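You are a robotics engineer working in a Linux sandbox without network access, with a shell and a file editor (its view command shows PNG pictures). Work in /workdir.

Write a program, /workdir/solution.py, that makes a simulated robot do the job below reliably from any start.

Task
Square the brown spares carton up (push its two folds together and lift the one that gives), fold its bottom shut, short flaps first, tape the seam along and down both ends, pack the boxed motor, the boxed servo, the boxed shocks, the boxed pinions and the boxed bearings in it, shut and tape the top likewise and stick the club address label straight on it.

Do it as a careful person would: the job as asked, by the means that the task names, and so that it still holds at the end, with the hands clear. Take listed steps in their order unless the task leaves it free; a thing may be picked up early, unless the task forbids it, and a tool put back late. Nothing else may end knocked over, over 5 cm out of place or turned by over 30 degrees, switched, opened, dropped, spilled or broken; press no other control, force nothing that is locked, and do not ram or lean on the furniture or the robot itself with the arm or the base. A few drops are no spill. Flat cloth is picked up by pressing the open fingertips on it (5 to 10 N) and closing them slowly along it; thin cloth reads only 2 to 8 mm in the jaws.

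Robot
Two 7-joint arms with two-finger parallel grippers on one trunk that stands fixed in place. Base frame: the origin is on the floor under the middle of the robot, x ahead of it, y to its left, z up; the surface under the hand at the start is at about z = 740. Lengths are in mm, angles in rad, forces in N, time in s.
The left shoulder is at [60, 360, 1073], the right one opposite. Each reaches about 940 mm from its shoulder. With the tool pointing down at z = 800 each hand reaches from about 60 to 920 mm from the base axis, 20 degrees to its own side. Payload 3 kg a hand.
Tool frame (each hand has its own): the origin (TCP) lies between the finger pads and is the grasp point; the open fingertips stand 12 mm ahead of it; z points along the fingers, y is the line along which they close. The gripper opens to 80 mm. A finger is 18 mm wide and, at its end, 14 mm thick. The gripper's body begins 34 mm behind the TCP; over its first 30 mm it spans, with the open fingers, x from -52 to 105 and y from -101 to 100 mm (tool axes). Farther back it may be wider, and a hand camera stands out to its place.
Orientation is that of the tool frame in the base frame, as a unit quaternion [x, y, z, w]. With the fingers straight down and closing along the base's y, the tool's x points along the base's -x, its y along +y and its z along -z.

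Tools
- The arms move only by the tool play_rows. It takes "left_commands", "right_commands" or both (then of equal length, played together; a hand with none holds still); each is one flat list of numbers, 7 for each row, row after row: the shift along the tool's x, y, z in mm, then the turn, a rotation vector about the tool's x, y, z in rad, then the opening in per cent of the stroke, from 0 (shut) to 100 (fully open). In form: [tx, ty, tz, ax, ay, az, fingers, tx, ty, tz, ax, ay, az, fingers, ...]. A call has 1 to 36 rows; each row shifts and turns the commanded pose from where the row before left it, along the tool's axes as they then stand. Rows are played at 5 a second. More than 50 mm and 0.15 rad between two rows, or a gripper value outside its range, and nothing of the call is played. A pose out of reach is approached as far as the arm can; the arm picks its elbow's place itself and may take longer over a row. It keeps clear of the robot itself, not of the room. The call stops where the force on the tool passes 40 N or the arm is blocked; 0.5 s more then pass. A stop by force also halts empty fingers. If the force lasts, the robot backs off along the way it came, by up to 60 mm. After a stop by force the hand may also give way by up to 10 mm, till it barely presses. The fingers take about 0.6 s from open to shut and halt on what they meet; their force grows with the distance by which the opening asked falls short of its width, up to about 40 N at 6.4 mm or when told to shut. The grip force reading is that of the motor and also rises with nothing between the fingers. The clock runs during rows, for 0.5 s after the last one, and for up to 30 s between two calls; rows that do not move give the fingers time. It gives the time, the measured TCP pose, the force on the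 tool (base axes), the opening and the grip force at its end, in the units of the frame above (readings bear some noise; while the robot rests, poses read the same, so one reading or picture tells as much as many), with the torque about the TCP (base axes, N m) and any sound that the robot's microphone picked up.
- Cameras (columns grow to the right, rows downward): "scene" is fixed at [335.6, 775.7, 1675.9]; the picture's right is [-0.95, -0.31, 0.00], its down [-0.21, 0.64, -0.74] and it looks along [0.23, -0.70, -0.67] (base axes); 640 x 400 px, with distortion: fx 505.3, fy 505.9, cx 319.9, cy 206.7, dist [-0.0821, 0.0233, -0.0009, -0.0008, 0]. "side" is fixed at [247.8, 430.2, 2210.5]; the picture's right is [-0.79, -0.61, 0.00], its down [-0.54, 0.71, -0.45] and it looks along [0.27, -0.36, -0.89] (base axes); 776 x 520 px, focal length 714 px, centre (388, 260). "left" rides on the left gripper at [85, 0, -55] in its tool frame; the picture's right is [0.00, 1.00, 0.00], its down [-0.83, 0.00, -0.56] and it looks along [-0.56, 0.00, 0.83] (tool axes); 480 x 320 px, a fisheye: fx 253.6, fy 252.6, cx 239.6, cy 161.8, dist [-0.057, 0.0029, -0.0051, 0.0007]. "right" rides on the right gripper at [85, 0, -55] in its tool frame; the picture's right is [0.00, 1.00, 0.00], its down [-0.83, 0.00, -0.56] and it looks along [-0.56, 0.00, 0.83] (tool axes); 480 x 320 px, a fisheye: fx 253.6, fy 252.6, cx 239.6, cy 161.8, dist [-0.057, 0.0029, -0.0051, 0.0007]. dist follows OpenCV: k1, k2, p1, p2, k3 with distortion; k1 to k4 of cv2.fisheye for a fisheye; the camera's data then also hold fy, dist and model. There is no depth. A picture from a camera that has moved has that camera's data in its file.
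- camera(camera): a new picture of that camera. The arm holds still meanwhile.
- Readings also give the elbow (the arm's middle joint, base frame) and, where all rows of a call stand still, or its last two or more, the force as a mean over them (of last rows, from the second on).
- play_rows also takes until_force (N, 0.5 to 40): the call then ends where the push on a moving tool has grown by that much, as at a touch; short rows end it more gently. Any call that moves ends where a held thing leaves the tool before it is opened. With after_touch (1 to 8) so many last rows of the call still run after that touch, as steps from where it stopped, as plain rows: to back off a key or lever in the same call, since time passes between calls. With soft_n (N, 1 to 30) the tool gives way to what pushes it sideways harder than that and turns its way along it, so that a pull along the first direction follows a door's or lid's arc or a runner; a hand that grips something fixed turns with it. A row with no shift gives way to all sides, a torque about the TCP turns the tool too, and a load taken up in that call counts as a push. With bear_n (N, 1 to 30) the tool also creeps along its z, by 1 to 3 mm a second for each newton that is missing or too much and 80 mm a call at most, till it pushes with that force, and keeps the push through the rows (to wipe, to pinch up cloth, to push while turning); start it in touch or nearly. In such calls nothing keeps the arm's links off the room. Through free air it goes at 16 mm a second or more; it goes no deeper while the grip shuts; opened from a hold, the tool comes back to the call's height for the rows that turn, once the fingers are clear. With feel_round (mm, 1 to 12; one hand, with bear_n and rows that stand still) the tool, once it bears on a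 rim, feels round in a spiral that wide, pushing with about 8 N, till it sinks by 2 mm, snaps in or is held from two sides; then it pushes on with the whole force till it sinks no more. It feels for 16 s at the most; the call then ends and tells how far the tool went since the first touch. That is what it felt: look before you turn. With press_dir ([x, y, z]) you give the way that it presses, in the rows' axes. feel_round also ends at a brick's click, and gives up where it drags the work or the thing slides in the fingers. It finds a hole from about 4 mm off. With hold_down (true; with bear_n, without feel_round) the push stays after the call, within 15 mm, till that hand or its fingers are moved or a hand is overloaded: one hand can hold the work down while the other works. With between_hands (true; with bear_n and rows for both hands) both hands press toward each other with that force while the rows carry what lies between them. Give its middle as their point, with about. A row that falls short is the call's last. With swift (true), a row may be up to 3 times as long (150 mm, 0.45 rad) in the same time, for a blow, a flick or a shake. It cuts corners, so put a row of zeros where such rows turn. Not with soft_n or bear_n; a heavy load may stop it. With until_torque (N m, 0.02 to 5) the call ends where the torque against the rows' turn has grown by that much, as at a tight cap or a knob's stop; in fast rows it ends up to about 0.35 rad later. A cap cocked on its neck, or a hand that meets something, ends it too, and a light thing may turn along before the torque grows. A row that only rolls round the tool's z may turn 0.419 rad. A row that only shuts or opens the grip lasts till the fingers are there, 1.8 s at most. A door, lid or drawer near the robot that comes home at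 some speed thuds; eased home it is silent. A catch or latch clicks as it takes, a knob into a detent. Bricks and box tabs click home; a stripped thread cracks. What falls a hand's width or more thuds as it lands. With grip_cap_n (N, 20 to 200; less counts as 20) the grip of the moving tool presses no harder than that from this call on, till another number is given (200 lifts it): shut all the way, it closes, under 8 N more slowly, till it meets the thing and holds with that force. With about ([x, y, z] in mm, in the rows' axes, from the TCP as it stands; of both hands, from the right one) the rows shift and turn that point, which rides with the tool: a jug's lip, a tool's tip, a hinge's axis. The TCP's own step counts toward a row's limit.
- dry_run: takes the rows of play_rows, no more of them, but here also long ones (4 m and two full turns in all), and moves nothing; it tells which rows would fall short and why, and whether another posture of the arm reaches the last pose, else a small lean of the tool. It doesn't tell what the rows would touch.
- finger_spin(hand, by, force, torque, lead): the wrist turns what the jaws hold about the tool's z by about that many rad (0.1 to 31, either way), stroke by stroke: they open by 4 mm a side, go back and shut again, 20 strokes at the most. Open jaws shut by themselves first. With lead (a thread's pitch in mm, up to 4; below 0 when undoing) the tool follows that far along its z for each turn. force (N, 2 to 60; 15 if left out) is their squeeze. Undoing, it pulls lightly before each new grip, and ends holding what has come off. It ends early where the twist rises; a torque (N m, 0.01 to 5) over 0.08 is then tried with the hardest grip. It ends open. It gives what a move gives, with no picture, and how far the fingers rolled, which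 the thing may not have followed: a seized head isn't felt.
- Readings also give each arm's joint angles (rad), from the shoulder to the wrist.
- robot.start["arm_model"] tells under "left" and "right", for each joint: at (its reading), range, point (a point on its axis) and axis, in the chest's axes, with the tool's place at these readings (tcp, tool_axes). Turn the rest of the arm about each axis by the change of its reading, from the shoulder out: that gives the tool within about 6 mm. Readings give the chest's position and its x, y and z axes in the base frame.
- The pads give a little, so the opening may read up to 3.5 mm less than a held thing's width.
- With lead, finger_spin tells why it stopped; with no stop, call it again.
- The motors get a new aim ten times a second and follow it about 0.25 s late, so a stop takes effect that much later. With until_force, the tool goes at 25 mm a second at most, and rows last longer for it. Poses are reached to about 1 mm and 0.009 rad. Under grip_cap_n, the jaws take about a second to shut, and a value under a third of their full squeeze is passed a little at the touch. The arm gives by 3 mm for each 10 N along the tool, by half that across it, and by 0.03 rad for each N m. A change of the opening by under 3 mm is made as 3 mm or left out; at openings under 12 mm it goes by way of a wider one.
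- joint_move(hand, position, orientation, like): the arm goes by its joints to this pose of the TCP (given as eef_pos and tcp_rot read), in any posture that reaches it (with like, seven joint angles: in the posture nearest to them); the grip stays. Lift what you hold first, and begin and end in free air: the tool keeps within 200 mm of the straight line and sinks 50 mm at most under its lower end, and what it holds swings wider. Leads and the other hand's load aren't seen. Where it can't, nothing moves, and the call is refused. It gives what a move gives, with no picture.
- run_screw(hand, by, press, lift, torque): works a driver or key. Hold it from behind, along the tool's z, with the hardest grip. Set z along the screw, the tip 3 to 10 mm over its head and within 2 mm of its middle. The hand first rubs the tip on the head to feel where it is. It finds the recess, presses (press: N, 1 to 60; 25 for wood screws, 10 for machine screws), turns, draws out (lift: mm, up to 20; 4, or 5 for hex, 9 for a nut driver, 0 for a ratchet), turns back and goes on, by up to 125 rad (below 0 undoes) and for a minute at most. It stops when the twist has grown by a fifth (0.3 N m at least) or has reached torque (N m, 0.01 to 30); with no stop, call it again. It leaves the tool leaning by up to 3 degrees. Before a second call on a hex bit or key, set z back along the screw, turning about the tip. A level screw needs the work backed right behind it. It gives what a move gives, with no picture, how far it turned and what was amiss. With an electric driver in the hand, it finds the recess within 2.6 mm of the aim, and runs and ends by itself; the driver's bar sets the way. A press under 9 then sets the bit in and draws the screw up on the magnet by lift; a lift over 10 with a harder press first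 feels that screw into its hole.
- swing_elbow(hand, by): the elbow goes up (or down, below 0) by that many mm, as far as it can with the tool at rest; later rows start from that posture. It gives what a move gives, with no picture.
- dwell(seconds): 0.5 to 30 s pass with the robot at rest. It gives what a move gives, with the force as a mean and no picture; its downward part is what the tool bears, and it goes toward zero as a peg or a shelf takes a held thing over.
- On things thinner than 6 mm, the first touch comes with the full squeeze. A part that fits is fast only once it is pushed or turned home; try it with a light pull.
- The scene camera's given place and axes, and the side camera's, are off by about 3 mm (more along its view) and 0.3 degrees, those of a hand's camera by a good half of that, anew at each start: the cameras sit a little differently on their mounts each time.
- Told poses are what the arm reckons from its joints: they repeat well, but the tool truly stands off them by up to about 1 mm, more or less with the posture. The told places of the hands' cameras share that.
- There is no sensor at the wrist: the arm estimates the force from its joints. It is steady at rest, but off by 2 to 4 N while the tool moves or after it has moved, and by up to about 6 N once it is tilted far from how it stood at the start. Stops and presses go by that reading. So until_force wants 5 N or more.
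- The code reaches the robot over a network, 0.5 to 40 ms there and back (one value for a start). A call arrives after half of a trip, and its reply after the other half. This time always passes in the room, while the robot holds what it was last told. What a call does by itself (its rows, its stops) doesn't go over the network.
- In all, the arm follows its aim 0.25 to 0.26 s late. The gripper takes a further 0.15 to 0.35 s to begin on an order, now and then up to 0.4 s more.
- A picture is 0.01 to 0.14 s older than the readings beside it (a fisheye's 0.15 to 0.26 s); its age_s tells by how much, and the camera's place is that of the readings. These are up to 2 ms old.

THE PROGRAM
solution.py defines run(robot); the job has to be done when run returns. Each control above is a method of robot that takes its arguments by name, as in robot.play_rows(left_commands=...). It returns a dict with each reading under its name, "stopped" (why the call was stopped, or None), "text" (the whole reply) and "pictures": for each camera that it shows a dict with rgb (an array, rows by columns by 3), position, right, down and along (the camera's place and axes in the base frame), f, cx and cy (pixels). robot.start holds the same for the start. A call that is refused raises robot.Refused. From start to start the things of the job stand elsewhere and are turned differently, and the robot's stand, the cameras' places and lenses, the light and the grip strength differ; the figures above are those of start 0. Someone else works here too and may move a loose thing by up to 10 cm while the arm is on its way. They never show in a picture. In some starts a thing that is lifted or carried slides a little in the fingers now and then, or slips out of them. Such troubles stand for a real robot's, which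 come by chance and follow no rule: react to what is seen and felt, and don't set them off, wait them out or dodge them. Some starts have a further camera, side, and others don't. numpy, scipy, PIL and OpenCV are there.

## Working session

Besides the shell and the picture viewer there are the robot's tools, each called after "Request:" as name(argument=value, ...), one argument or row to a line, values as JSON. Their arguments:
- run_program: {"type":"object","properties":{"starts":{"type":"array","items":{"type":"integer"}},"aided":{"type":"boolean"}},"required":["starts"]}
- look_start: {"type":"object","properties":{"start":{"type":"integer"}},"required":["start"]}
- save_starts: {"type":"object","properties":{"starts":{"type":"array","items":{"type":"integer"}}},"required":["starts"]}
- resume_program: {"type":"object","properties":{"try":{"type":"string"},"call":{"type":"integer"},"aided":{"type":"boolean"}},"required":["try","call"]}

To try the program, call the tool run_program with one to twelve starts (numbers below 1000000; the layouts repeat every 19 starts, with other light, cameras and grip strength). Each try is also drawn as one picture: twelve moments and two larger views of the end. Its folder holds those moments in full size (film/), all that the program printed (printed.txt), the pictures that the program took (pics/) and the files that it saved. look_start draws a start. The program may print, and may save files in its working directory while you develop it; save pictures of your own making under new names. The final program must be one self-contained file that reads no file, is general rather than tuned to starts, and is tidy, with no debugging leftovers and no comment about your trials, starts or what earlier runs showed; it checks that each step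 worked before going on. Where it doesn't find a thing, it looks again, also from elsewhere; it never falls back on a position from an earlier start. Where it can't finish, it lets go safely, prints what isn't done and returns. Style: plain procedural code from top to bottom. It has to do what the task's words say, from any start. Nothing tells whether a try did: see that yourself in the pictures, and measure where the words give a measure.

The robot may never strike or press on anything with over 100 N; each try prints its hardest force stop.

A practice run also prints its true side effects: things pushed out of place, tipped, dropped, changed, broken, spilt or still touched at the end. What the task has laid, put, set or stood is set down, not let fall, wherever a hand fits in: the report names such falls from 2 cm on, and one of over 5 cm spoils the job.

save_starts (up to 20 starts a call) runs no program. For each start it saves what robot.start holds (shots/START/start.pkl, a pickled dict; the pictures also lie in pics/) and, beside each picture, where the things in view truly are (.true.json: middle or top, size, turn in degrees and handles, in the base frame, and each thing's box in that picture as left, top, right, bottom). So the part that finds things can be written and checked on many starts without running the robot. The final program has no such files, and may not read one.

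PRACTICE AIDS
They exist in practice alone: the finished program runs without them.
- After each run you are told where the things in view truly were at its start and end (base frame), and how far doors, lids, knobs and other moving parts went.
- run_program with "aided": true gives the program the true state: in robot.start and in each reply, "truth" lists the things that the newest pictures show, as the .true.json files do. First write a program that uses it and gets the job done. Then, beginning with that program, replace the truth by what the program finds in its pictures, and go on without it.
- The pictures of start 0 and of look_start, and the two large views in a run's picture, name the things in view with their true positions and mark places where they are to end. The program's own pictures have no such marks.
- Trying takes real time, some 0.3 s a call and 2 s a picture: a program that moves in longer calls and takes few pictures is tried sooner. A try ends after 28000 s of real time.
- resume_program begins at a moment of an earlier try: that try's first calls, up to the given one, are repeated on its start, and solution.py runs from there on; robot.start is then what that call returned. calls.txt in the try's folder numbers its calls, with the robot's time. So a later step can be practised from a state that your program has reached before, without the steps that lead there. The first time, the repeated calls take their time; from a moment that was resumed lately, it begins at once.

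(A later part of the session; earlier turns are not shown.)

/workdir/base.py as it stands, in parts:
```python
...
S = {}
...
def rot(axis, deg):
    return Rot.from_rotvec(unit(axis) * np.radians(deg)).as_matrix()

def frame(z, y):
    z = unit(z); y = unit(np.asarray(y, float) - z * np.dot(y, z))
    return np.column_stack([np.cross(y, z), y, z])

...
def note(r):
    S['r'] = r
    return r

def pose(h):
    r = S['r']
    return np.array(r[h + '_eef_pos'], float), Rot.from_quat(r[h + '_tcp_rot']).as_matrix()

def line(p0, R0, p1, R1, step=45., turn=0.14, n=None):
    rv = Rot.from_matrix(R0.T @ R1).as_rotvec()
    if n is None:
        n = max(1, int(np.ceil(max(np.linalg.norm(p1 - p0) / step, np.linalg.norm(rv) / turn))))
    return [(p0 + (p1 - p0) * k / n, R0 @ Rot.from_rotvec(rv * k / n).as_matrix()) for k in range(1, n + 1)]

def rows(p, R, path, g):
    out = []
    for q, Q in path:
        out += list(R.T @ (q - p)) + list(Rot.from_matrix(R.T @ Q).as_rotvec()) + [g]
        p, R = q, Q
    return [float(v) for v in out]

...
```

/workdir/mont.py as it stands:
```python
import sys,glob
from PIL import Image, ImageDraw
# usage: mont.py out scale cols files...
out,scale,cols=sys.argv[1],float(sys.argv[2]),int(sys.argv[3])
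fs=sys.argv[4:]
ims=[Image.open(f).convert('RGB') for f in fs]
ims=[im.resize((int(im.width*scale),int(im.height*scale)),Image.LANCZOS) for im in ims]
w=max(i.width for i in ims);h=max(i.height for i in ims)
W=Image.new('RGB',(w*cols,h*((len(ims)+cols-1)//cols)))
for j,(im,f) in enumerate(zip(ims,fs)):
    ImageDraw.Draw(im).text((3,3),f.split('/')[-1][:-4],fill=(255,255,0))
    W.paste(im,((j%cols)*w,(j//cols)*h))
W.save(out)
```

View /workdir/v/a.png

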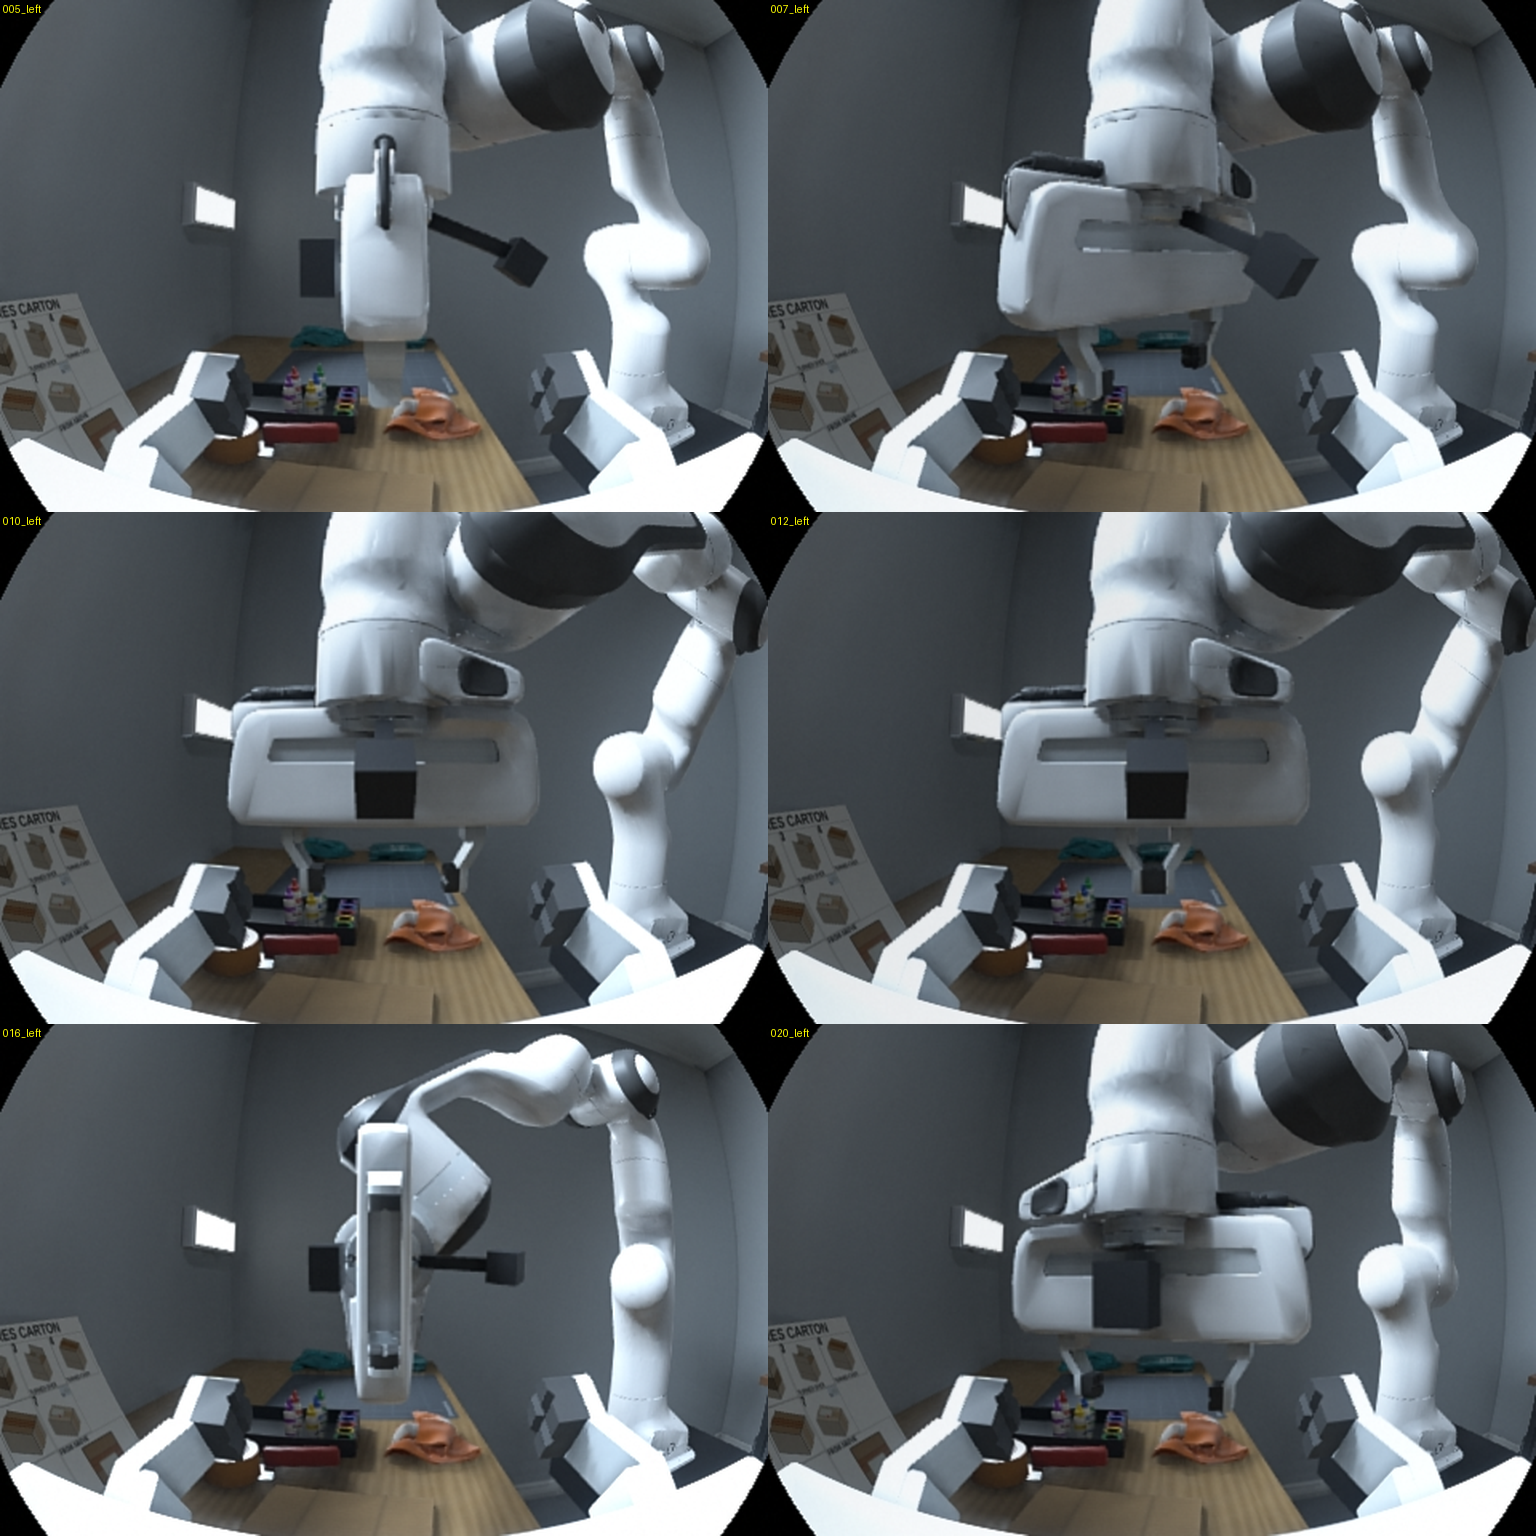

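```bash
cd /workdir; cat >> base.py <<'EOF'

def both(lp=None, rp=None, gl=None, gr=None, **kw):
    n = max(len(lp or []), len(rp or []))
    for i in range(0, n, 36):
        a = {}
        for h, path, g in (('left', lp, gl), ('right', rp, gr)):
            if path:
                path = list(path) + [path[-1]] * (n - len(path))
                a[h + '_commands'] = rows(*pose(h), path[i:i + 36], g)
        r = note(S['robot'].play_rows(**a, **kw))
        if r['stopped']:
            print('STOP', r['stopped'])
            break
    return r

def to(h, p, R, step=45., n=None):
    return line(*pose(h), np.array(p, float), R, step, n=n)

def show(tag=''):
    r = S['r']
    out = [tag]
    for t in r.get('truth', []):
        n = t['name']
        if 'carton' in n and 'leaflet' not in n:
            n = n.replace('brown spares carton', '').strip()
            if 'now' in t:
                out.append(''.join(w[0] for w in n.split()).replace('bbf','Kbf').replace('btf','Ktf') + '=%d' % t['now'])
            elif not n:
                out.append('C%s y%d t%d' % ([int(x) for x in t['centre']], t['yaw'], t['tilt']))
    print(' '.join(out), '| L', r['left_wrist_force'], 'R', r['right_wrist_force'])
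EOF
cat > exp.py <<'EOF'
def run(robot):
    S['robot'] = robot
    note(robot.start)
    O = np.array([579,-102,740.]); a=np.radians(-97.7)
    u = np.array([np.cos(a),np.sin(a),0]); v=np.cross(Z,u)
    RL = rot(v,-15)@frame(-Z, v); 
    if RL[:,0]@u>0: RL = RL@rot(Z,180)
    RR = frame(-Z, v)
    if RR[:,0]@u<0: RR = RR@rot(Z,180)
    print(RL,RR)
    # contact corner in tool frame: x=-9, z=12
    def tcp(pt,R): return pt - R@np.array([-9,0,12.])
    A = O-100*u; C=O+100*u
    pl = tcp(A-8*u+5.5*Z,RL); pr = tcp(C+150*u+1.5*Z,RR)
    both(to('left',pl+100*Z,RL),to('right',pr+100*Z,RR),60,60)
    both(to('left',pl,RL,20),to('right',pr,RR,20),60,60); show('down')
    robot.camera(camera='left');robot.camera(camera='right')
    pl = pl+7*u
    both(to('left',pl,RL,20),None,60)
    r=both(None,to('right',pr-14*u,RR,2),60,60,until_force=6); show('touch')
    print((pose('right')[0]-C)@u, (pose('left')[0]-A)@u)
    p0=pose('right')[0]
    def arc(t): 
        t=np.radians(t); return p0+140*((np.cos(t)-1)*u+np.sin(t)*Z)
    for t0,t1 in ((0,10),(10,30),(30,60),(60,90)):
        both(None,[(arc(t),RR) for t in np.arange(t0+2.5,t1+.1,2.5)],60,60); show(str(t1))
        robot.camera(camera='scene')
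    both(None,to('right',arc(90)+80*u+30*Z,RR,10),60,60); show('off')
    note(robot.dwell(seconds=3)); show('3s')
    robot.camera(camera='scene')
    note(robot.dwell(seconds=10)); show('13s')
EOF
cat base.py exp.py > solution.py
cat > lastm.sh <<'EOF'
#!/bin/bash
# lastm.sh scale cols [pattern]
cd /workdir; d=$(ls -d runs/* | tail -1); python3 mont.py v/a.png $1 $2 $(ls $d/pics/*${3}*.png | grep -v /000_)
EOF
chmod +x lastm.sh
```

```text
(no output)
```

Request:
run_program(
  starts=[0],
  aided=true,
)

```text
start 0: the program ran to its end; ended at 36 s after 18 calls; force stops 0; side effects: none; picture: runs/005_start0/film.png
truly, at the start (base frame, mm): brown spares carton middle [579.0, -102.0, 742.0], turned -98.0 degrees; boxed motor middle [764.0, 147.0, 760.0], turned 52.0 degrees; brown spares carton inside top [535.0, -96.0, 813.0], turned -98.0 degrees; boxed servo middle [583.0, 72.0, 753.0], turned -121.0 degrees; boxed shocks middle [799.0, -30.0, 751.0], turned -124.0 degrees; boxed pinions middle [690.0, 38.0, 750.0], turned 177.0 degrees; boxed bearings middle [499.0, 125.0, 752.0], turned -94.0 degrees; club address label middle [870.0, 179.0, 815.0], turned -86.0 degrees; front left buggy wheel middle [583.0, 675.0, 802.0], turned to -0.0 degrees (shut 0.0, open 360.0); brown spares carton back wall middle [560.0, -240.0, 751.0], turned to 178.0 degrees (shut 90.0, open 0.0); brown spares carton back top flap middle [646.0, -252.0, 751.0], turned to 0.0 degrees (shut 90.0, open 0.0); brown spares carton back bottom flap middle [475.0, -229.0, 751.0], turned to 0.0 degrees (shut 90.0, open 0.0); gold thumb nut middle [562.0, 577.0, 746.0], turned -90.0 degrees; brown spares carton left wall middle [583.0, -72.0, 748.0],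 turned to 2.0 degrees (shut 90.0, open 0.0); brown spares carton front top flap middle [665.0, -113.0, 742.0], turned to 0.0 degrees (shut 90.0, open 0.0); brown spares carton left top flap middle [665.0, -83.0, 748.0], turned to 0.0 degrees (shut 90.0, open 0.0)
truly, at the end (base frame, mm): brown spares carton middle [579.0, -99.0, 742.0], turned -98.0 degrees; boxed motor middle [764.0, 147.0, 760.0], turned 52.0 degrees; brown spares carton inside top [535.0, -93.0, 813.0], turned -98.0 degrees; boxed servo middle [583.0, 72.0, 753.0], turned -121.0 degrees; boxed shocks middle [799.0, -30.0, 751.0], turned -124.0 degrees; boxed pinions middle [690.0, 38.0, 750.0], turned 177.0 degrees; boxed bearings middle [499.0, 125.0, 752.0], turned -94.0 degrees; club address label middle [870.0, 179.0, 815.0], turned -86.0 degrees; brown spares carton left wall middle [583.0, -69.0, 748.0], turned to 2.0 degrees (shut 90.0, open 0.0); brown spares carton left top flap middle [665.0, -81.0, 748.0], turned to 0.0 degrees (shut 90.0, open 0.0); brown spares carton left bottom flap middle [502.0, -58.0, 748.0], turned to 0.0 degrees (shut 90.0, open 0.0); brown spares carton front top flap middle [665.0, -111.0, 742.0], turned to 0.0 degrees (shut 90.0, open 0.0); brown spares carton front bottom flap middle [493.0, -87.0, 742.0], turned to 0.0 degrees (shut 90.0, open 0.0); brown spares carton back wall middle [560.0, -238.0, 751.0], turned to 178.0 degrees (shut 90.0, open 0.0); brown spares carton right top flap middle [637.0, -279.0, 744.0], turned to -0.0 degrees (shut 90.0, open 0.0); brown spares carton back top flap middle [645.0, -250.0, 751.0], turned to 0.0 degrees (shut 90.0, open 0.0)
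truly, parts that move: front left buggy wheel turns from 0 (shut) to 360 (open) degrees: -0 at the start, -0 to -0 on the way, -0 at the end; brown spares carton back wall turns from 90 (shut) to 0 (open) degrees: 178 at the start, 178 to 178 on the way, 178 at the end; brown spares carton back top flap turns from 90 (shut) to 0 (open) degrees: 0 at the start, 0 to 0 on the way, 0 at the end; brown spares carton back bottom flap turns from 90 (shut) to 0 (open) degrees: 0 at the start, 0 to 0 on the way, 0 at the end; brown spares carton left wall turns from 90 (shut) to 0 (open) degrees: 2 at the start, 2 to 2 on the way, 2 at the end; brown spares carton front top flap turns from 90 (shut) to 0 (open) degrees: 0 at the start, 0 to 0 on the way, 0 at the end; brown spares carton left top flap turns from 90 (shut) to 0 (open) degrees: 0 at the start, 0 to 0 on the way, 0 at the end; brown spares carton left bottom flap turns from 90 (shut) to 0 (open) degrees: 0 at the start, 0 to 0 on the way, 0 at the end
[[ 1.29420717e-01  9.90983200e-01 -3.46781766e-02]
 [ 9.57216266e-01 -1.33986185e-01 -2.56485325e-01]
 [-2.58819045e-01  5.01979273e-18 -9.65925826e-01]] [[-0.13398619 -0.9909832   0.        ]
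 [-0.9909832   0.13398619  0.        ]
 [ 0.          0.         -1.        ]]
down C[579, -102, 742] y-98 t0 lw=2 bw=178 lbf=0 ltf=0 fbf=0 ftf=0 Ktf=0 Kbf=0 | L [-0.2, -1.6, 0.3] R [-0.6, 0.0, 2.1]
STOP stopped in row 8 (right hand): the force on the tool changed by as much as was asked; the commanded pose now lies on the row's line, as far along as the tool got
touch C[579, -99, 742] y-98 t0 rw=2 lw=2 bw=178 rtf=0 rbf=0 ltf=0 lbf=0 Ktf=0 | L [-1.0, 0.5, 0.0] R [0.9, -1.9, 3.6]
145.93754850785103 -15.453354549723928
10 C[579, -99, 742] y-98 t0 lw=2 rw=2 bw=178 ltf=0 lbf=0 rtf=0 rbf=0 Ktf=0 | L [-0.8, -1.0, -0.4] R [-1.7, -2.0, -0.5]
30 C[579, -99, 742] y-98 t0 lw=2 rw=2 bw=178 ltf=0 lbf=0 rtf=0 rbf=0 ftf=0 | L [-1.0, -0.9, -0.2] R [0.8, 0.1, 1.5]
60 C[579, -99, 742] y-98 t0 lw=2 ltf=0 lbf=0 bw=178 rw=2 ftf=0 fbf=0 rtf=0 | L [-0.3, -0.3, 0.2] R [-0.5, -0.3, 2.2]
90 C[579, -99, 742] y-98 t0 lw=2 ltf=0 lbf=0 ftf=0 fbf=0 bw=178 rw=2 Ktf=0 | L [-0.4, -0.3, 0.1] R [0.4, -2.0, 0.7]
off C[579, -99, 742] y-98 t0 lw=2 ltf=0 lbf=0 ftf=0 fbf=0 bw=178 rw=2 rtf=0 | L [-0.2, -1.2, 0.0] R [-0.8, 1.6, 2.2]
3s C[579, -99, 742] y-98 t0 lw=2 ltf=0 lbf=0 ftf=0 fbf=0 bw=178 rw=2 rtf=0 | L [-0.2, -1.2, 0.0] R [-0.9, 1.6, 2.3]
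13s C[579, -99, 742] y-98 t0 lw=2 ltf=0 lbf=0 ftf=0 fbf=0 bw=178 rw=2 rtf=0 | L [-0.2, -1.2, 0.0] R [-0.8, 1.6, 2.2]
```

```bash
cd /workdir; ./lastm.sh 0.9 3
```

```text
(no output)
```

View /workdir/v/a.png

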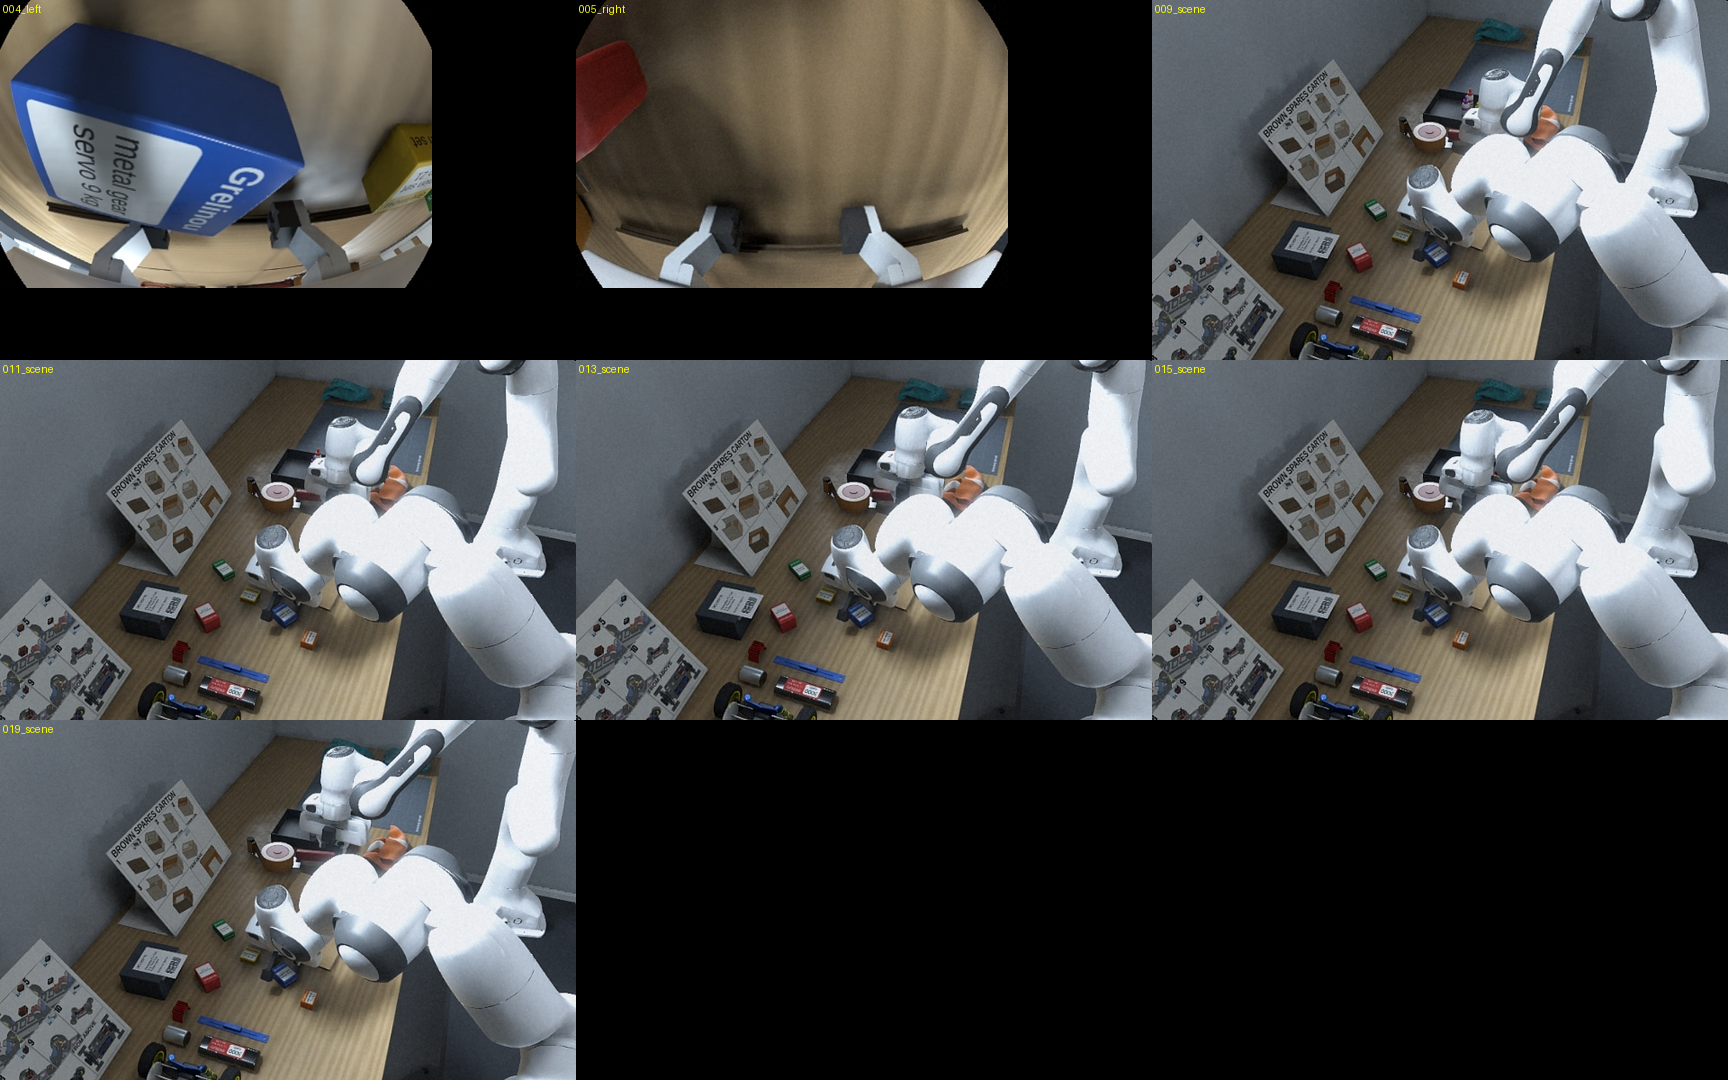

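```bash
cd /workdir; python3 - <<'EOF'
s=open('exp.py').read()
s=s.replace("    print(RL,RR)\n","").replace("    robot.camera(camera='left');robot.camera(camera='right')\n","")
s=s.replace("    p0=pose('right')[0]\n","    p0=pose('right')[0]-4*u\n    both(None,[(p0,RR)]*3,60,60); show('press')\n")
s=s.replace("camera='scene'","camera='side'")
open('exp.py','w').write(s)
EOF
cat base.py exp.py > solution.py
```

```text
(no output)
```

Request:
run_program(
  starts=[0],
  aided=true,
)

```text
start 0: the program crashed; ended at 16 s after 12 calls; force stops 1, the hardest at 43 N; side effects: none; picture: runs/006_start0/film.png
truly, at the start (base frame, mm): brown spares carton middle [579.0, -102.0, 742.0], turned -98.0 degrees; boxed motor middle [764.0, 147.0, 760.0], turned 52.0 degrees; brown spares carton inside top [535.0, -96.0, 813.0], turned -98.0 degrees; boxed servo middle [583.0, 72.0, 753.0], turned -121.0 degrees; boxed shocks middle [799.0, -30.0, 751.0], turned -124.0 degrees; boxed pinions middle [690.0, 38.0, 750.0], turned 177.0 degrees; boxed bearings middle [499.0, 125.0, 752.0], turned -94.0 degrees; club address label middle [870.0, 179.0, 815.0], turned -86.0 degrees; front left buggy wheel middle [583.0, 675.0, 802.0], turned to -0.0 degrees (shut 0.0, open 360.0); brown spares carton back wall middle [560.0, -240.0, 751.0], turned to 178.0 degrees (shut 90.0, open 0.0); brown spares carton back top flap middle [646.0, -252.0, 751.0], turned to 0.0 degrees (shut 90.0, open 0.0); brown spares carton back bottom flap middle [475.0, -229.0, 751.0], turned to 0.0 degrees (shut 90.0, open 0.0); gold thumb nut middle [562.0, 577.0, 746.0], turned -90.0 degrees; brown spares carton left wall middle [583.0, -72.0, 748.0], turned to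 2.0 degrees (shut 90.0, open 0.0); brown spares carton front top flap middle [665.0, -113.0, 742.0], turned to 0.0 degrees (shut 90.0, open 0.0); brown spares carton left top flap middle [665.0, -83.0, 748.0], turned to 0.0 degrees (shut 90.0, open 0.0)
truly, at the end (base frame, mm): brown spares carton middle [582.0, -87.0, 742.0], turned -98.0 degrees; boxed motor middle [764.0, 147.0, 760.0], turned 52.0 degrees; brown spares carton inside top [538.0, -81.0, 814.0], turned -98.0 degrees; boxed servo middle [583.0, 72.0, 753.0], turned -121.0 degrees; boxed shocks middle [799.0, -30.0, 751.0], turned -124.0 degrees; boxed pinions middle [690.0, 38.0, 750.0], turned 177.0 degrees; boxed bearings middle [499.0, 125.0, 752.0], turned -94.0 degrees; club address label middle [870.0, 179.0, 815.0], turned -86.0 degrees; brown spares carton left wall middle [586.0, -57.0, 748.0], turned to 2.0 degrees (shut 90.0, open 0.0); brown spares carton right wall middle [559.0, -255.0, 744.0], turned to 2.0 degrees (shut 90.0, open 0.0); brown spares carton left top flap middle [668.0, -68.0, 748.0], turned to 0.1 degrees (shut 90.0, open 0.0); brown spares carton left bottom flap middle [504.0, -45.0, 748.0], turned to 0.1 degrees (shut 90.0, open 0.0); brown spares carton back wall middle [563.0, -225.0, 751.0], turned to 178.0 degrees (shut 90.0, open 0.0); brown spares carton right top flap middle [640.0, -266.0, 744.0], turned to -0.0 degrees (shut 90.0, open 0.0); brown spares carton right bottom flap middle [477.0, -244.0, 744.0], turned to 0.1 degrees (shut 90.0, open 0.0); brown spares carton front top flap middle [668.0, -98.0, 742.0], turned to 0.0 degrees (shut 90.0, open 0.0)
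truly, parts that move: front left buggy wheel turns from 0 (shut) to 360 (open) degrees: -0 at the start, -0 to -0 on the way, -0 at the end; brown spares carton back wall turns from 90 (shut) to 0 (open) degrees: 178 at the start, 178 to 178 on the way, 178 at the end; brown spares carton back top flap turns from 90 (shut) to 0 (open) degrees: 0 at the start, 0 to 0.3 on the way, 0.3 at the end; brown spares carton back bottom flap turns from 90 (shut) to 0 (open) degrees: 0 at the start, 0 to 0.3 on the way, 0.3 at the end; brown spares carton left wall turns from 90 (shut) to 0 (open) degrees: 2 at the start, 2 to 2 on the way, 2 at the end; brown spares carton front top flap turns from 90 (shut) to 0 (open) degrees: 0 at the start, 0 to 0 on the way, 0 at the end; brown spares carton left top flap turns from 90 (shut) to 0 (open) degrees: 0 at the start, 0 to 0.1 on the way, 0.1 at the end; brown spares carton left bottom flap turns from 90 (shut) to 0 (open) degrees: 0 at the start, 0 to 0.1 on the way, 0.1 at the end
down C[579, -102, 742] y-98 t0 lw=2 bw=178 lbf=0 ltf=0 fbf=0 ftf=0 Ktf=0 Kbf=0 | L [-0.2, -1.6, 0.3] R [-0.6, 0.0, 2.1]
touch C[579, -99, 742] y-98 t0 lw=2 bw=178 ltf=0 lbf=0 Ktf=0 Kbf=0 ftf=0 fbf=0 | L [0.8, 2.2, 0.8] R [0.1, -5.5, 4.1]
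145.82505156933775 -14.647169371410241
press C[580, -97, 742] y-98 t0 lw=2 bw=178 ltf=0 lbf=0 Ktf=0 Kbf=0 ftf=0 fbf=0 | L [1.3, 5.2, 0.3] R [-2.4, -9.0, 1.4]
10 C[580, -95, 749] y-98 t4 lw=2 bw=178 ltf=0 lbf=0 Ktf=0 Kbf=0 ftf=0 fbf=0 | L [1.8, 9.9, -0.9] R [-1.1, -11.8, 3.3]
30 C[582, -88, 763] y-98 t12 lw=2 bw=178 ltf=0 lbf=0 ftf=0 Ktf=0 Kbf=0 fbf=0 | L [0.1, 18.1, 0.5] R [-3.0, -26.1, 6.0]
STOP stopped in row 4 (right hand): the force on the tool passed its limit at 43 N (the readings are from after the stop); the commanded pose is now the measured one
60 C[582, -87, 742] y-98 t0 lw=2 ltf=0 lbf=0 bw=178 ftf=0 fbf=0 Ktf=0 Kbf=0 | L [-6.0, 2.5, 9.4] R [0.4, -0.5, 1.6]
Traceback (most recent call last):
  File "solution.py", line 112, in run
    both(None,[(arc(t),RR) for t in np.arange(t0+2.5,t1+.1,2.5)],60,60); show(str(t1))
    ~~~~^^^^^^^^^^^^^^^^^^^^^^^^^^^^^^^^^^^^^^^^^^^^^^^^^^^^^^^^^^^^^^^
  File "solution.py", line 67, in both
    r = note(S['robot'].play_rows(**a, **kw))
             ~~~~~~~~~~~~~~~~~~~~^^^^^^^^^^^
Refused: row 1 steps farther than a row can; nothing moved
```

View /workdir/runs/006_start0/film.png

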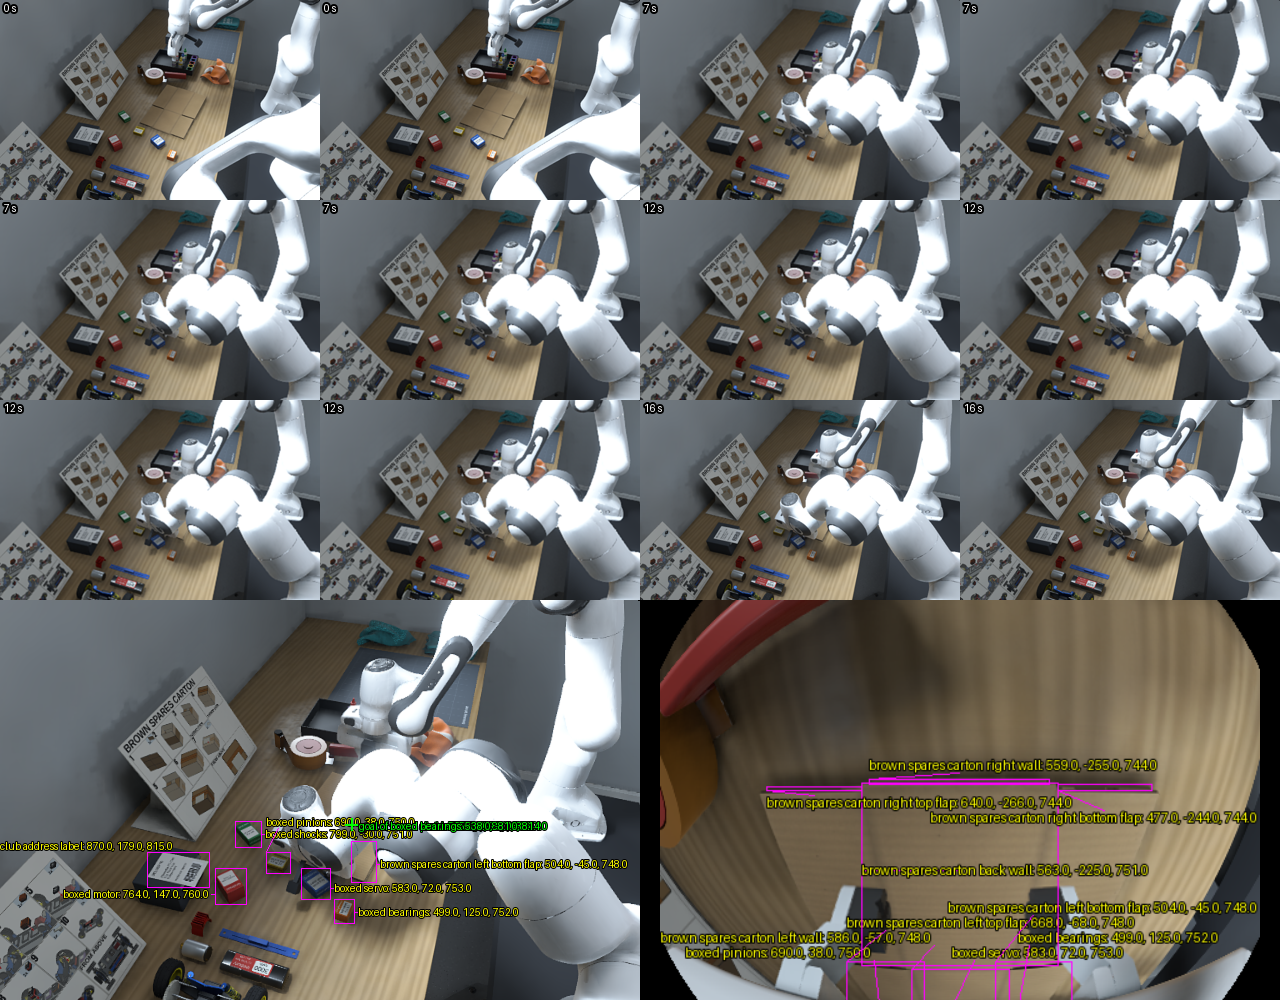

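```bash
cd /workdir; python3 - <<'EOF'
s=open('base.py').read()
i=s.index('def both(')
j=s.index('def show(')
s=s[:i]+'''def aim(h):
    return S.setdefault('aim', {}).get(h) or pose(h)

def both(lp=None, rp=None, gl=None, gr=None, **kw):
    n = max(len(lp or []), len(rp or []))
    for i in range(0, n, 36):
        a, end = {}, {}
        for h, path, g in (('left', lp, gl), ('right', rp, gr)):
            if path:
                path = (list(path) + [path[-1]] * (n - len(path)))[i:i + 36]
                a[h + '_commands'] = rows(*aim(h), path, g)
                end[h] = path[-1]
        r = note(S['robot'].play_rows(**a, **kw))
        for h in end:
            S['aim'][h] = pose(h) if r['stopped'] else end[h]
        if r['stopped']:
            print('STOP', r['stopped'][:150])
            break
    return r

def to(h, p, R, step=45., n=None):
    return line(*aim(h), np.array(p, float), R, step, n=n)

'''+s[j:]
open('base.py','w').write(s)
EOF
cat > exp.py <<'EOF'
def run(robot):
    S['robot'] = robot
    note(robot.start)
    O = np.array([579,-102,740.]); a=np.radians(-97.7)
    u = np.array([np.cos(a),np.sin(a),0]); v=np.cross(Z,u)
    RL = rot(v,-10)@frame(-Z, v); RR = rot(v,10)@frame(-Z, -v)
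    def tcp(pt,R): return pt - R@np.array([-9,0,12.])
    A = O-100*u; B=O+240*u
    pl = tcp(A-6*u,RL); pr = tcp(B+6*u,RR)
    both(to('left',pl+100*Z,RL),to('right',pr+100*Z,RR),60,60)
    both(to('left',pl+10*Z,RL,20),to('right',pr+10*Z,RR,20),60,60); show('down')
    both(to('left',pl-5*Z,RL,2),None,60,60,until_force=6); print(pose('left')[0]-pl); show()
    both(None,to('right',pr-5*Z,RR,2),60,60,until_force=6); print(pose('right')[0]-pr); show()
    robot.camera(camera='side')
    for za,zb in ((4,9.5),(4,11),(5.5,8.5)):
        a0=pl+za*Z; b0=pr+zb*Z
        both(to('left',a0,RL,5),to('right',b0,RR,5),60,60)
        for d in (7,9,11,13):
            both(to('left',a0+d*u,RL,2),to('right',b0-d*u,RR,2),60,60); show('%s %s %s'%(za,zb,d))
        print(np.round(pose('left')[0]-a0,1),np.round(pose('right')[0]-b0,1))
        both(to('left',a0,RL,5),to('right',b0,RR,5),60,60); show('off')
EOF
cat base.py exp.py > solution.py
```

```text
(no output)
```

Request:
run_program(
  starts=[0],
  aided=true,
)

```text
start 0: the program ran to its end; ended at 26 s after 23 calls; force stops 0; side effects: spares carton left is still touched; picture: runs/007_start0/film.png
truly, at the start (base frame, mm): brown spares carton middle [579.0, -102.0, 742.0], turned -98.0 degrees; boxed motor middle [764.0, 147.0, 760.0], turned 52.0 degrees; brown spares carton inside top [535.0, -96.0, 813.0], turned -98.0 degrees; boxed servo middle [583.0, 72.0, 753.0], turned -121.0 degrees; boxed shocks middle [799.0, -30.0, 751.0], turned -124.0 degrees; boxed pinions middle [690.0, 38.0, 750.0], turned 177.0 degrees; boxed bearings middle [499.0, 125.0, 752.0], turned -94.0 degrees; club address label middle [870.0, 179.0, 815.0], turned -86.0 degrees; front left buggy wheel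 middle [583.0, 675.0, 802.0], turned to -0.0 degrees (shut 0.0, open 360.0); brown spares carton back wall middle [560.0, -240.0, 751.0], turned to 178.0 degrees (shut 90.0, open 0.0); brown spares carton back top flap middle [646.0, -252.0, 751.0], turned to 0.0 degrees (shut 90.0, open 0.0); brown spares carton back bottom flap middle [475.0, -229.0, 751.0], turned to 0.0 degrees (shut 90.0, open 0.0); gold thumb nut middle [562.0, 577.0, 746.0], turned -90.0 degrees; brown spares carton left wall middle [583.0, -72.0, 748.0], turned to 2.0 degrees (shut 90.0, open 0.0); brown spares carton front top flap middle [665.0, -113.0, 742.0], turned to 0.0 degrees (shut 90.0, open 0.0); brown spares carton left top flap middle [665.0, -83.0, 748.0], turned to 0.0 degrees (shut 90.0, open 0.0)
truly, at the end (base frame, mm): brown spares carton middle [579.0, -90.0, 742.0], turned -98.0 degrees; boxed motor middle [764.0, 147.0, 760.0], turned 52.0 degrees; brown spares carton inside top [535.0, -83.0, 813.0], turned -98.0 degrees; boxed servo middle [583.0, 72.0, 753.0], turned -121.0 degrees; boxed shocks middle [799.0, -30.0, 751.0], turned -124.0 degrees; boxed pinions middle [690.0, 38.0, 750.0], turned 177.0 degrees; boxed bearings middle [499.0, 125.0, 752.0], turned -94.0 degrees; club address label middle [870.0, 179.0, 815.0], turned -86.0 degrees; brown spares carton left wall middle [583.0, -60.0, 748.0], turned to 2.0 degrees (shut 90.0, open 0.0); brown spares carton right wall middle [554.0, -258.0, 744.0], turned to 2.0 degrees (shut 90.0, open 0.0); brown spares carton left top flap middle [665.0, -72.0, 748.0], turned to 0.0 degrees (shut 90.0, open 0.0); brown spares carton left bottom flap middle [502.0, -48.0, 748.0], turned to 0.0 degrees (shut 90.0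, open 0.0); brown spares carton right top flap middle [636.0, -270.0, 744.0], turned to -0.0 degrees (shut 90.0, open 0.0); brown spares carton back wall middle [559.0, -228.0, 751.0], turned to 178.0 degrees (shut 90.0, open 0.0); brown spares carton right bottom flap middle [473.0, -246.0, 744.0], turned to -0.0 degrees (shut 90.0, open 0.0); brown spares carton front top flap middle [664.0, -102.0, 742.0], turned to 0.0 degrees (shut 90.0, open 0.0)
truly, parts that move: front left buggy wheel turns from 0 (shut) to 360 (open) degrees: -0 at the start, -0 to -0 on the way, -0 at the end; brown spares carton back wall turns from 90 (shut) to 0 (open) degrees: 178 at the start, 178 to 178 on the way, 178 at the end; brown spares carton back top flap turns from 90 (shut) to 0 (open) degrees: 0 at the start, 0 to 0 on the way, 0 at the end; brown spares carton back bottom flap turns from 90 (shut) to 0 (open) degrees: 0 at the start, 0 to 0 on the way, 0 at the end; brown spares carton left wall turns from 90 (shut) to 0 (open) degrees: 2 at the start, 2 to 2 on the way, 2 at the end; brown spares carton front top flap turns from 90 (shut) to 0 (open) degrees: 0 at the start, 0 to 0 on the way, 0 at the end; brown spares carton left top flap turns from 90 (shut) to 0 (open) degrees: 0 at the start, 0 to 0 on the way, 0 at the end; brown spares carton left bottom flap turns from 90 (shut) to 0 (open) degrees: 0 at the start, 0 to 0 on the way, 0 at the end
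hanged by as much as was asked; the commanded pose now lies on the row's line, as far along as th
[-0.06928885 -0.69255973  3.04514056]
 C[579, -102, 742] y-98 t0 lw=2 bw=178 ltf=0 lbf=0 ftf=0 fbf=0 Ktf=0 Kbf=0 | L [0.0, 0.2, 1.5] R [1.1, -0.5, 1.2]
STOP stopped in row 6 (right hand): the force on the tool changed by as much as was asked; the commanded pose now lies on the row's line, as far along as t
[-0.2726452  -0.06979231  3.34514056]
 C[579, -102, 742] y-98 t0 lw=2 bw=178 ltf=0 lbf=0 ftf=0 fbf=0 Ktf=0 Kbf=0 | L [-0.1, 0.1, 1.3] R [0.4, -0.6, 1.9]
4 9.5 7 C[579, -102, 742] y-98 t0 lw=2 bw=178 lbf=0 ltf=0 Ktf=0 fbf=0 ftf=0 Kbf=0 | L [-0.2, 2.6, -0.2] R [0.6, -3.3, 1.0]
4 9.5 9 C[579, -101, 742] y-98 t0 lw=2 bw=178 lbf=0 ltf=0 Ktf=0 fbf=0 ftf=0 Kbf=0 | L [0.1, 7.4, 0.9] R [-1.6, -6.5, 0.5]
4 9.5 11 C[580, -102, 742] y-98 t0 lw=2 bw=178 lbf=0 ltf=0 Ktf=0 fbf=0 ftf=0 Kbf=0 | L [0.6, 11.8, 1.5] R [-2.3, -12.3, 1.6]
4 9.5 13 C[580, -101, 742] y-98 t0 lw=2 bw=178 lbf=0 ltf=0 Ktf=0 fbf=0 ftf=0 Kbf=0 | L [0.9, 15.7, 2.4] R [-1.2, -15.5, 1.1]
[ 0.3 -6.2  0.3] [1.3 6.9 0.4]
off C[579, -102, 742] y-98 t0 lw=2 bw=178 lbf=0 ltf=0 Ktf=0 Kbf=0 fbf=0 ftf=0 | L [-1.0, -0.5, -0.8] R [-0.4, -0.7, 1.7]
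4 11 7 C[579, -102, 742] y-98 t0 lw=2 bw=178 ltf=0 lbf=0 Ktf=0 ftf=0 fbf=0 Kbf=0 | L [0.3, 2.5, 0.4] R [-1.7, -1.9, 0.8]
4 11 9 C[579, -102, 742] y-98 t0 lw=2 bw=178 ltf=0 lbf=0 Ktf=0 ftf=0 fbf=0 Kbf=0 | L [1.2, 6.5, -0.3] R [-1.2, -8.2, 0.5]
4 11 11 C[579, -102, 742] y-98 t0 lw=2 bw=178 ltf=0 lbf=0 Ktf=0 ftf=0 fbf=0 Kbf=0 | L [0.9, 11.7, 0.9] R [-0.1, -13.4, 0.2]
4 11 13 C[580, -101, 742] y-98 t0 lw=2 bw=178 ltf=0 lbf=0 Ktf=0 ftf=0 fbf=0 Kbf=0 | L [0.2, 15.4, 1.6] R [-2.1, -16.5, 0.1]
[ 0.8 -6.1  0.2] [1.4 6.8 0.1]
off C[578, -102, 742] y-98 t0 lw=2 bw=178 ltf=0 lbf=0 Ktf=0 ftf=0 fbf=0 Kbf=0 | L [-1.2, -0.7, -0.6] R [-1.0, 0.2, 0.5]
5.5 8.5 7 C[578, -102, 742] y-98 t0 lw=2 bw=178 ltf=0 lbf=0 Ktf=0 ftf=0 fbf=0 Kbf=0 | L [-0.1, 3.3, 0.7] R [-1.2, -1.6, 1.8]
5.5 8.5 9 C[578, -102, 742] y-98 t0 lw=2 bw=178 ltf=0 lbf=0 Ktf=0 ftf=0 fbf=0 Kbf=0 | L [1.2, 7.3, 0.7] R [-0.9, -6.0, -0.6]
5.5 8.5 11 C[579, -102, 742] y-98 t0 lw=2 bw=178 ltf=0 lbf=0 Ktf=0 ftf=0 fbf=0 Kbf=0 | L [0.4, 10.4, 1.0] R [-0.4, -9.9, 0.3]
5.5 8.5 13 C[579, -102, 742] y-98 t0 lw=2 bw=178 ltf=0 lbf=0 Ktf=0 ftf=0 fbf=0 Kbf=0 | L [1.6, 14.7, 1.7] R [-1.1, -14.1, 0.4]
[ 0.6 -6.5  1.1] [1.8 6.5 0.6]
off C[579, -90, 742] y-98 t0 lw=2 ltf=0 lbf=0 bw=178 ftf=0 fbf=0 Ktf=0 Kbf=0 | L [-0.4, -3.8, 2.6] R [-0.4, 0.2, 0.4]
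```

```bash
cd /workdir; cat > exp.py <<'EOF'
def run(robot):
    S['robot'] = robot
    note(robot.start)
    O = np.array([579,-102,740.]); a=np.radians(-97.7)
    u = np.array([np.cos(a),np.sin(a),0]); v=np.cross(Z,u)
    RL = rot(v,-10)@frame(-Z, v); RR = rot(v,10)@frame(-Z, -v)
    def tcp(pt,R): return pt - R@np.array([-9,0,12.])
    A = O-100*u; B=O+240*u
    pl = tcp(A-6*u,RL); pr = tcp(B+6*u,RR)
    both(to('left',pl+100*Z,RL),to('right',pr+100*Z,RR),60,60)
    both(to('left',pl+10*Z,RL,20),to('right',pr+10*Z,RR,20),60,60)
    for za,zb,d in ((3.5,9.5,11),(3.5,9.5,15),(3.5,9.5,18)):
        a0=pl+za*Z; b0=pr+zb*Z
        both(to('left',a0,RL,5),to('right',b0,RR,5),60,60)
        both(to('left',a0+d*u,RL,2),to('right',b0-d*u,RR,2),60,60); show('%s %s %s'%(za,zb,d))
        both(None,to('right',b0-d*u+8*Z,RR,2),60,60); show('8')
        both(None,to('right',b0-(d+1)*u+20*Z,RR,2),60,60); show('20')
        both(None,to('right',b0-d*u,RR,4),60,60)
        both(to('left',a0+d*u+15*Z,RL,2),None,60,60); show('A15')
        both(to('left',a0+d*u,RL,4),None,60,60)
        both(to('left',a0,RL,5),to('right',b0,RR,5),60,60); show('off')
EOF
cat base.py exp.py > solution.py
```

```text
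(no output)
```

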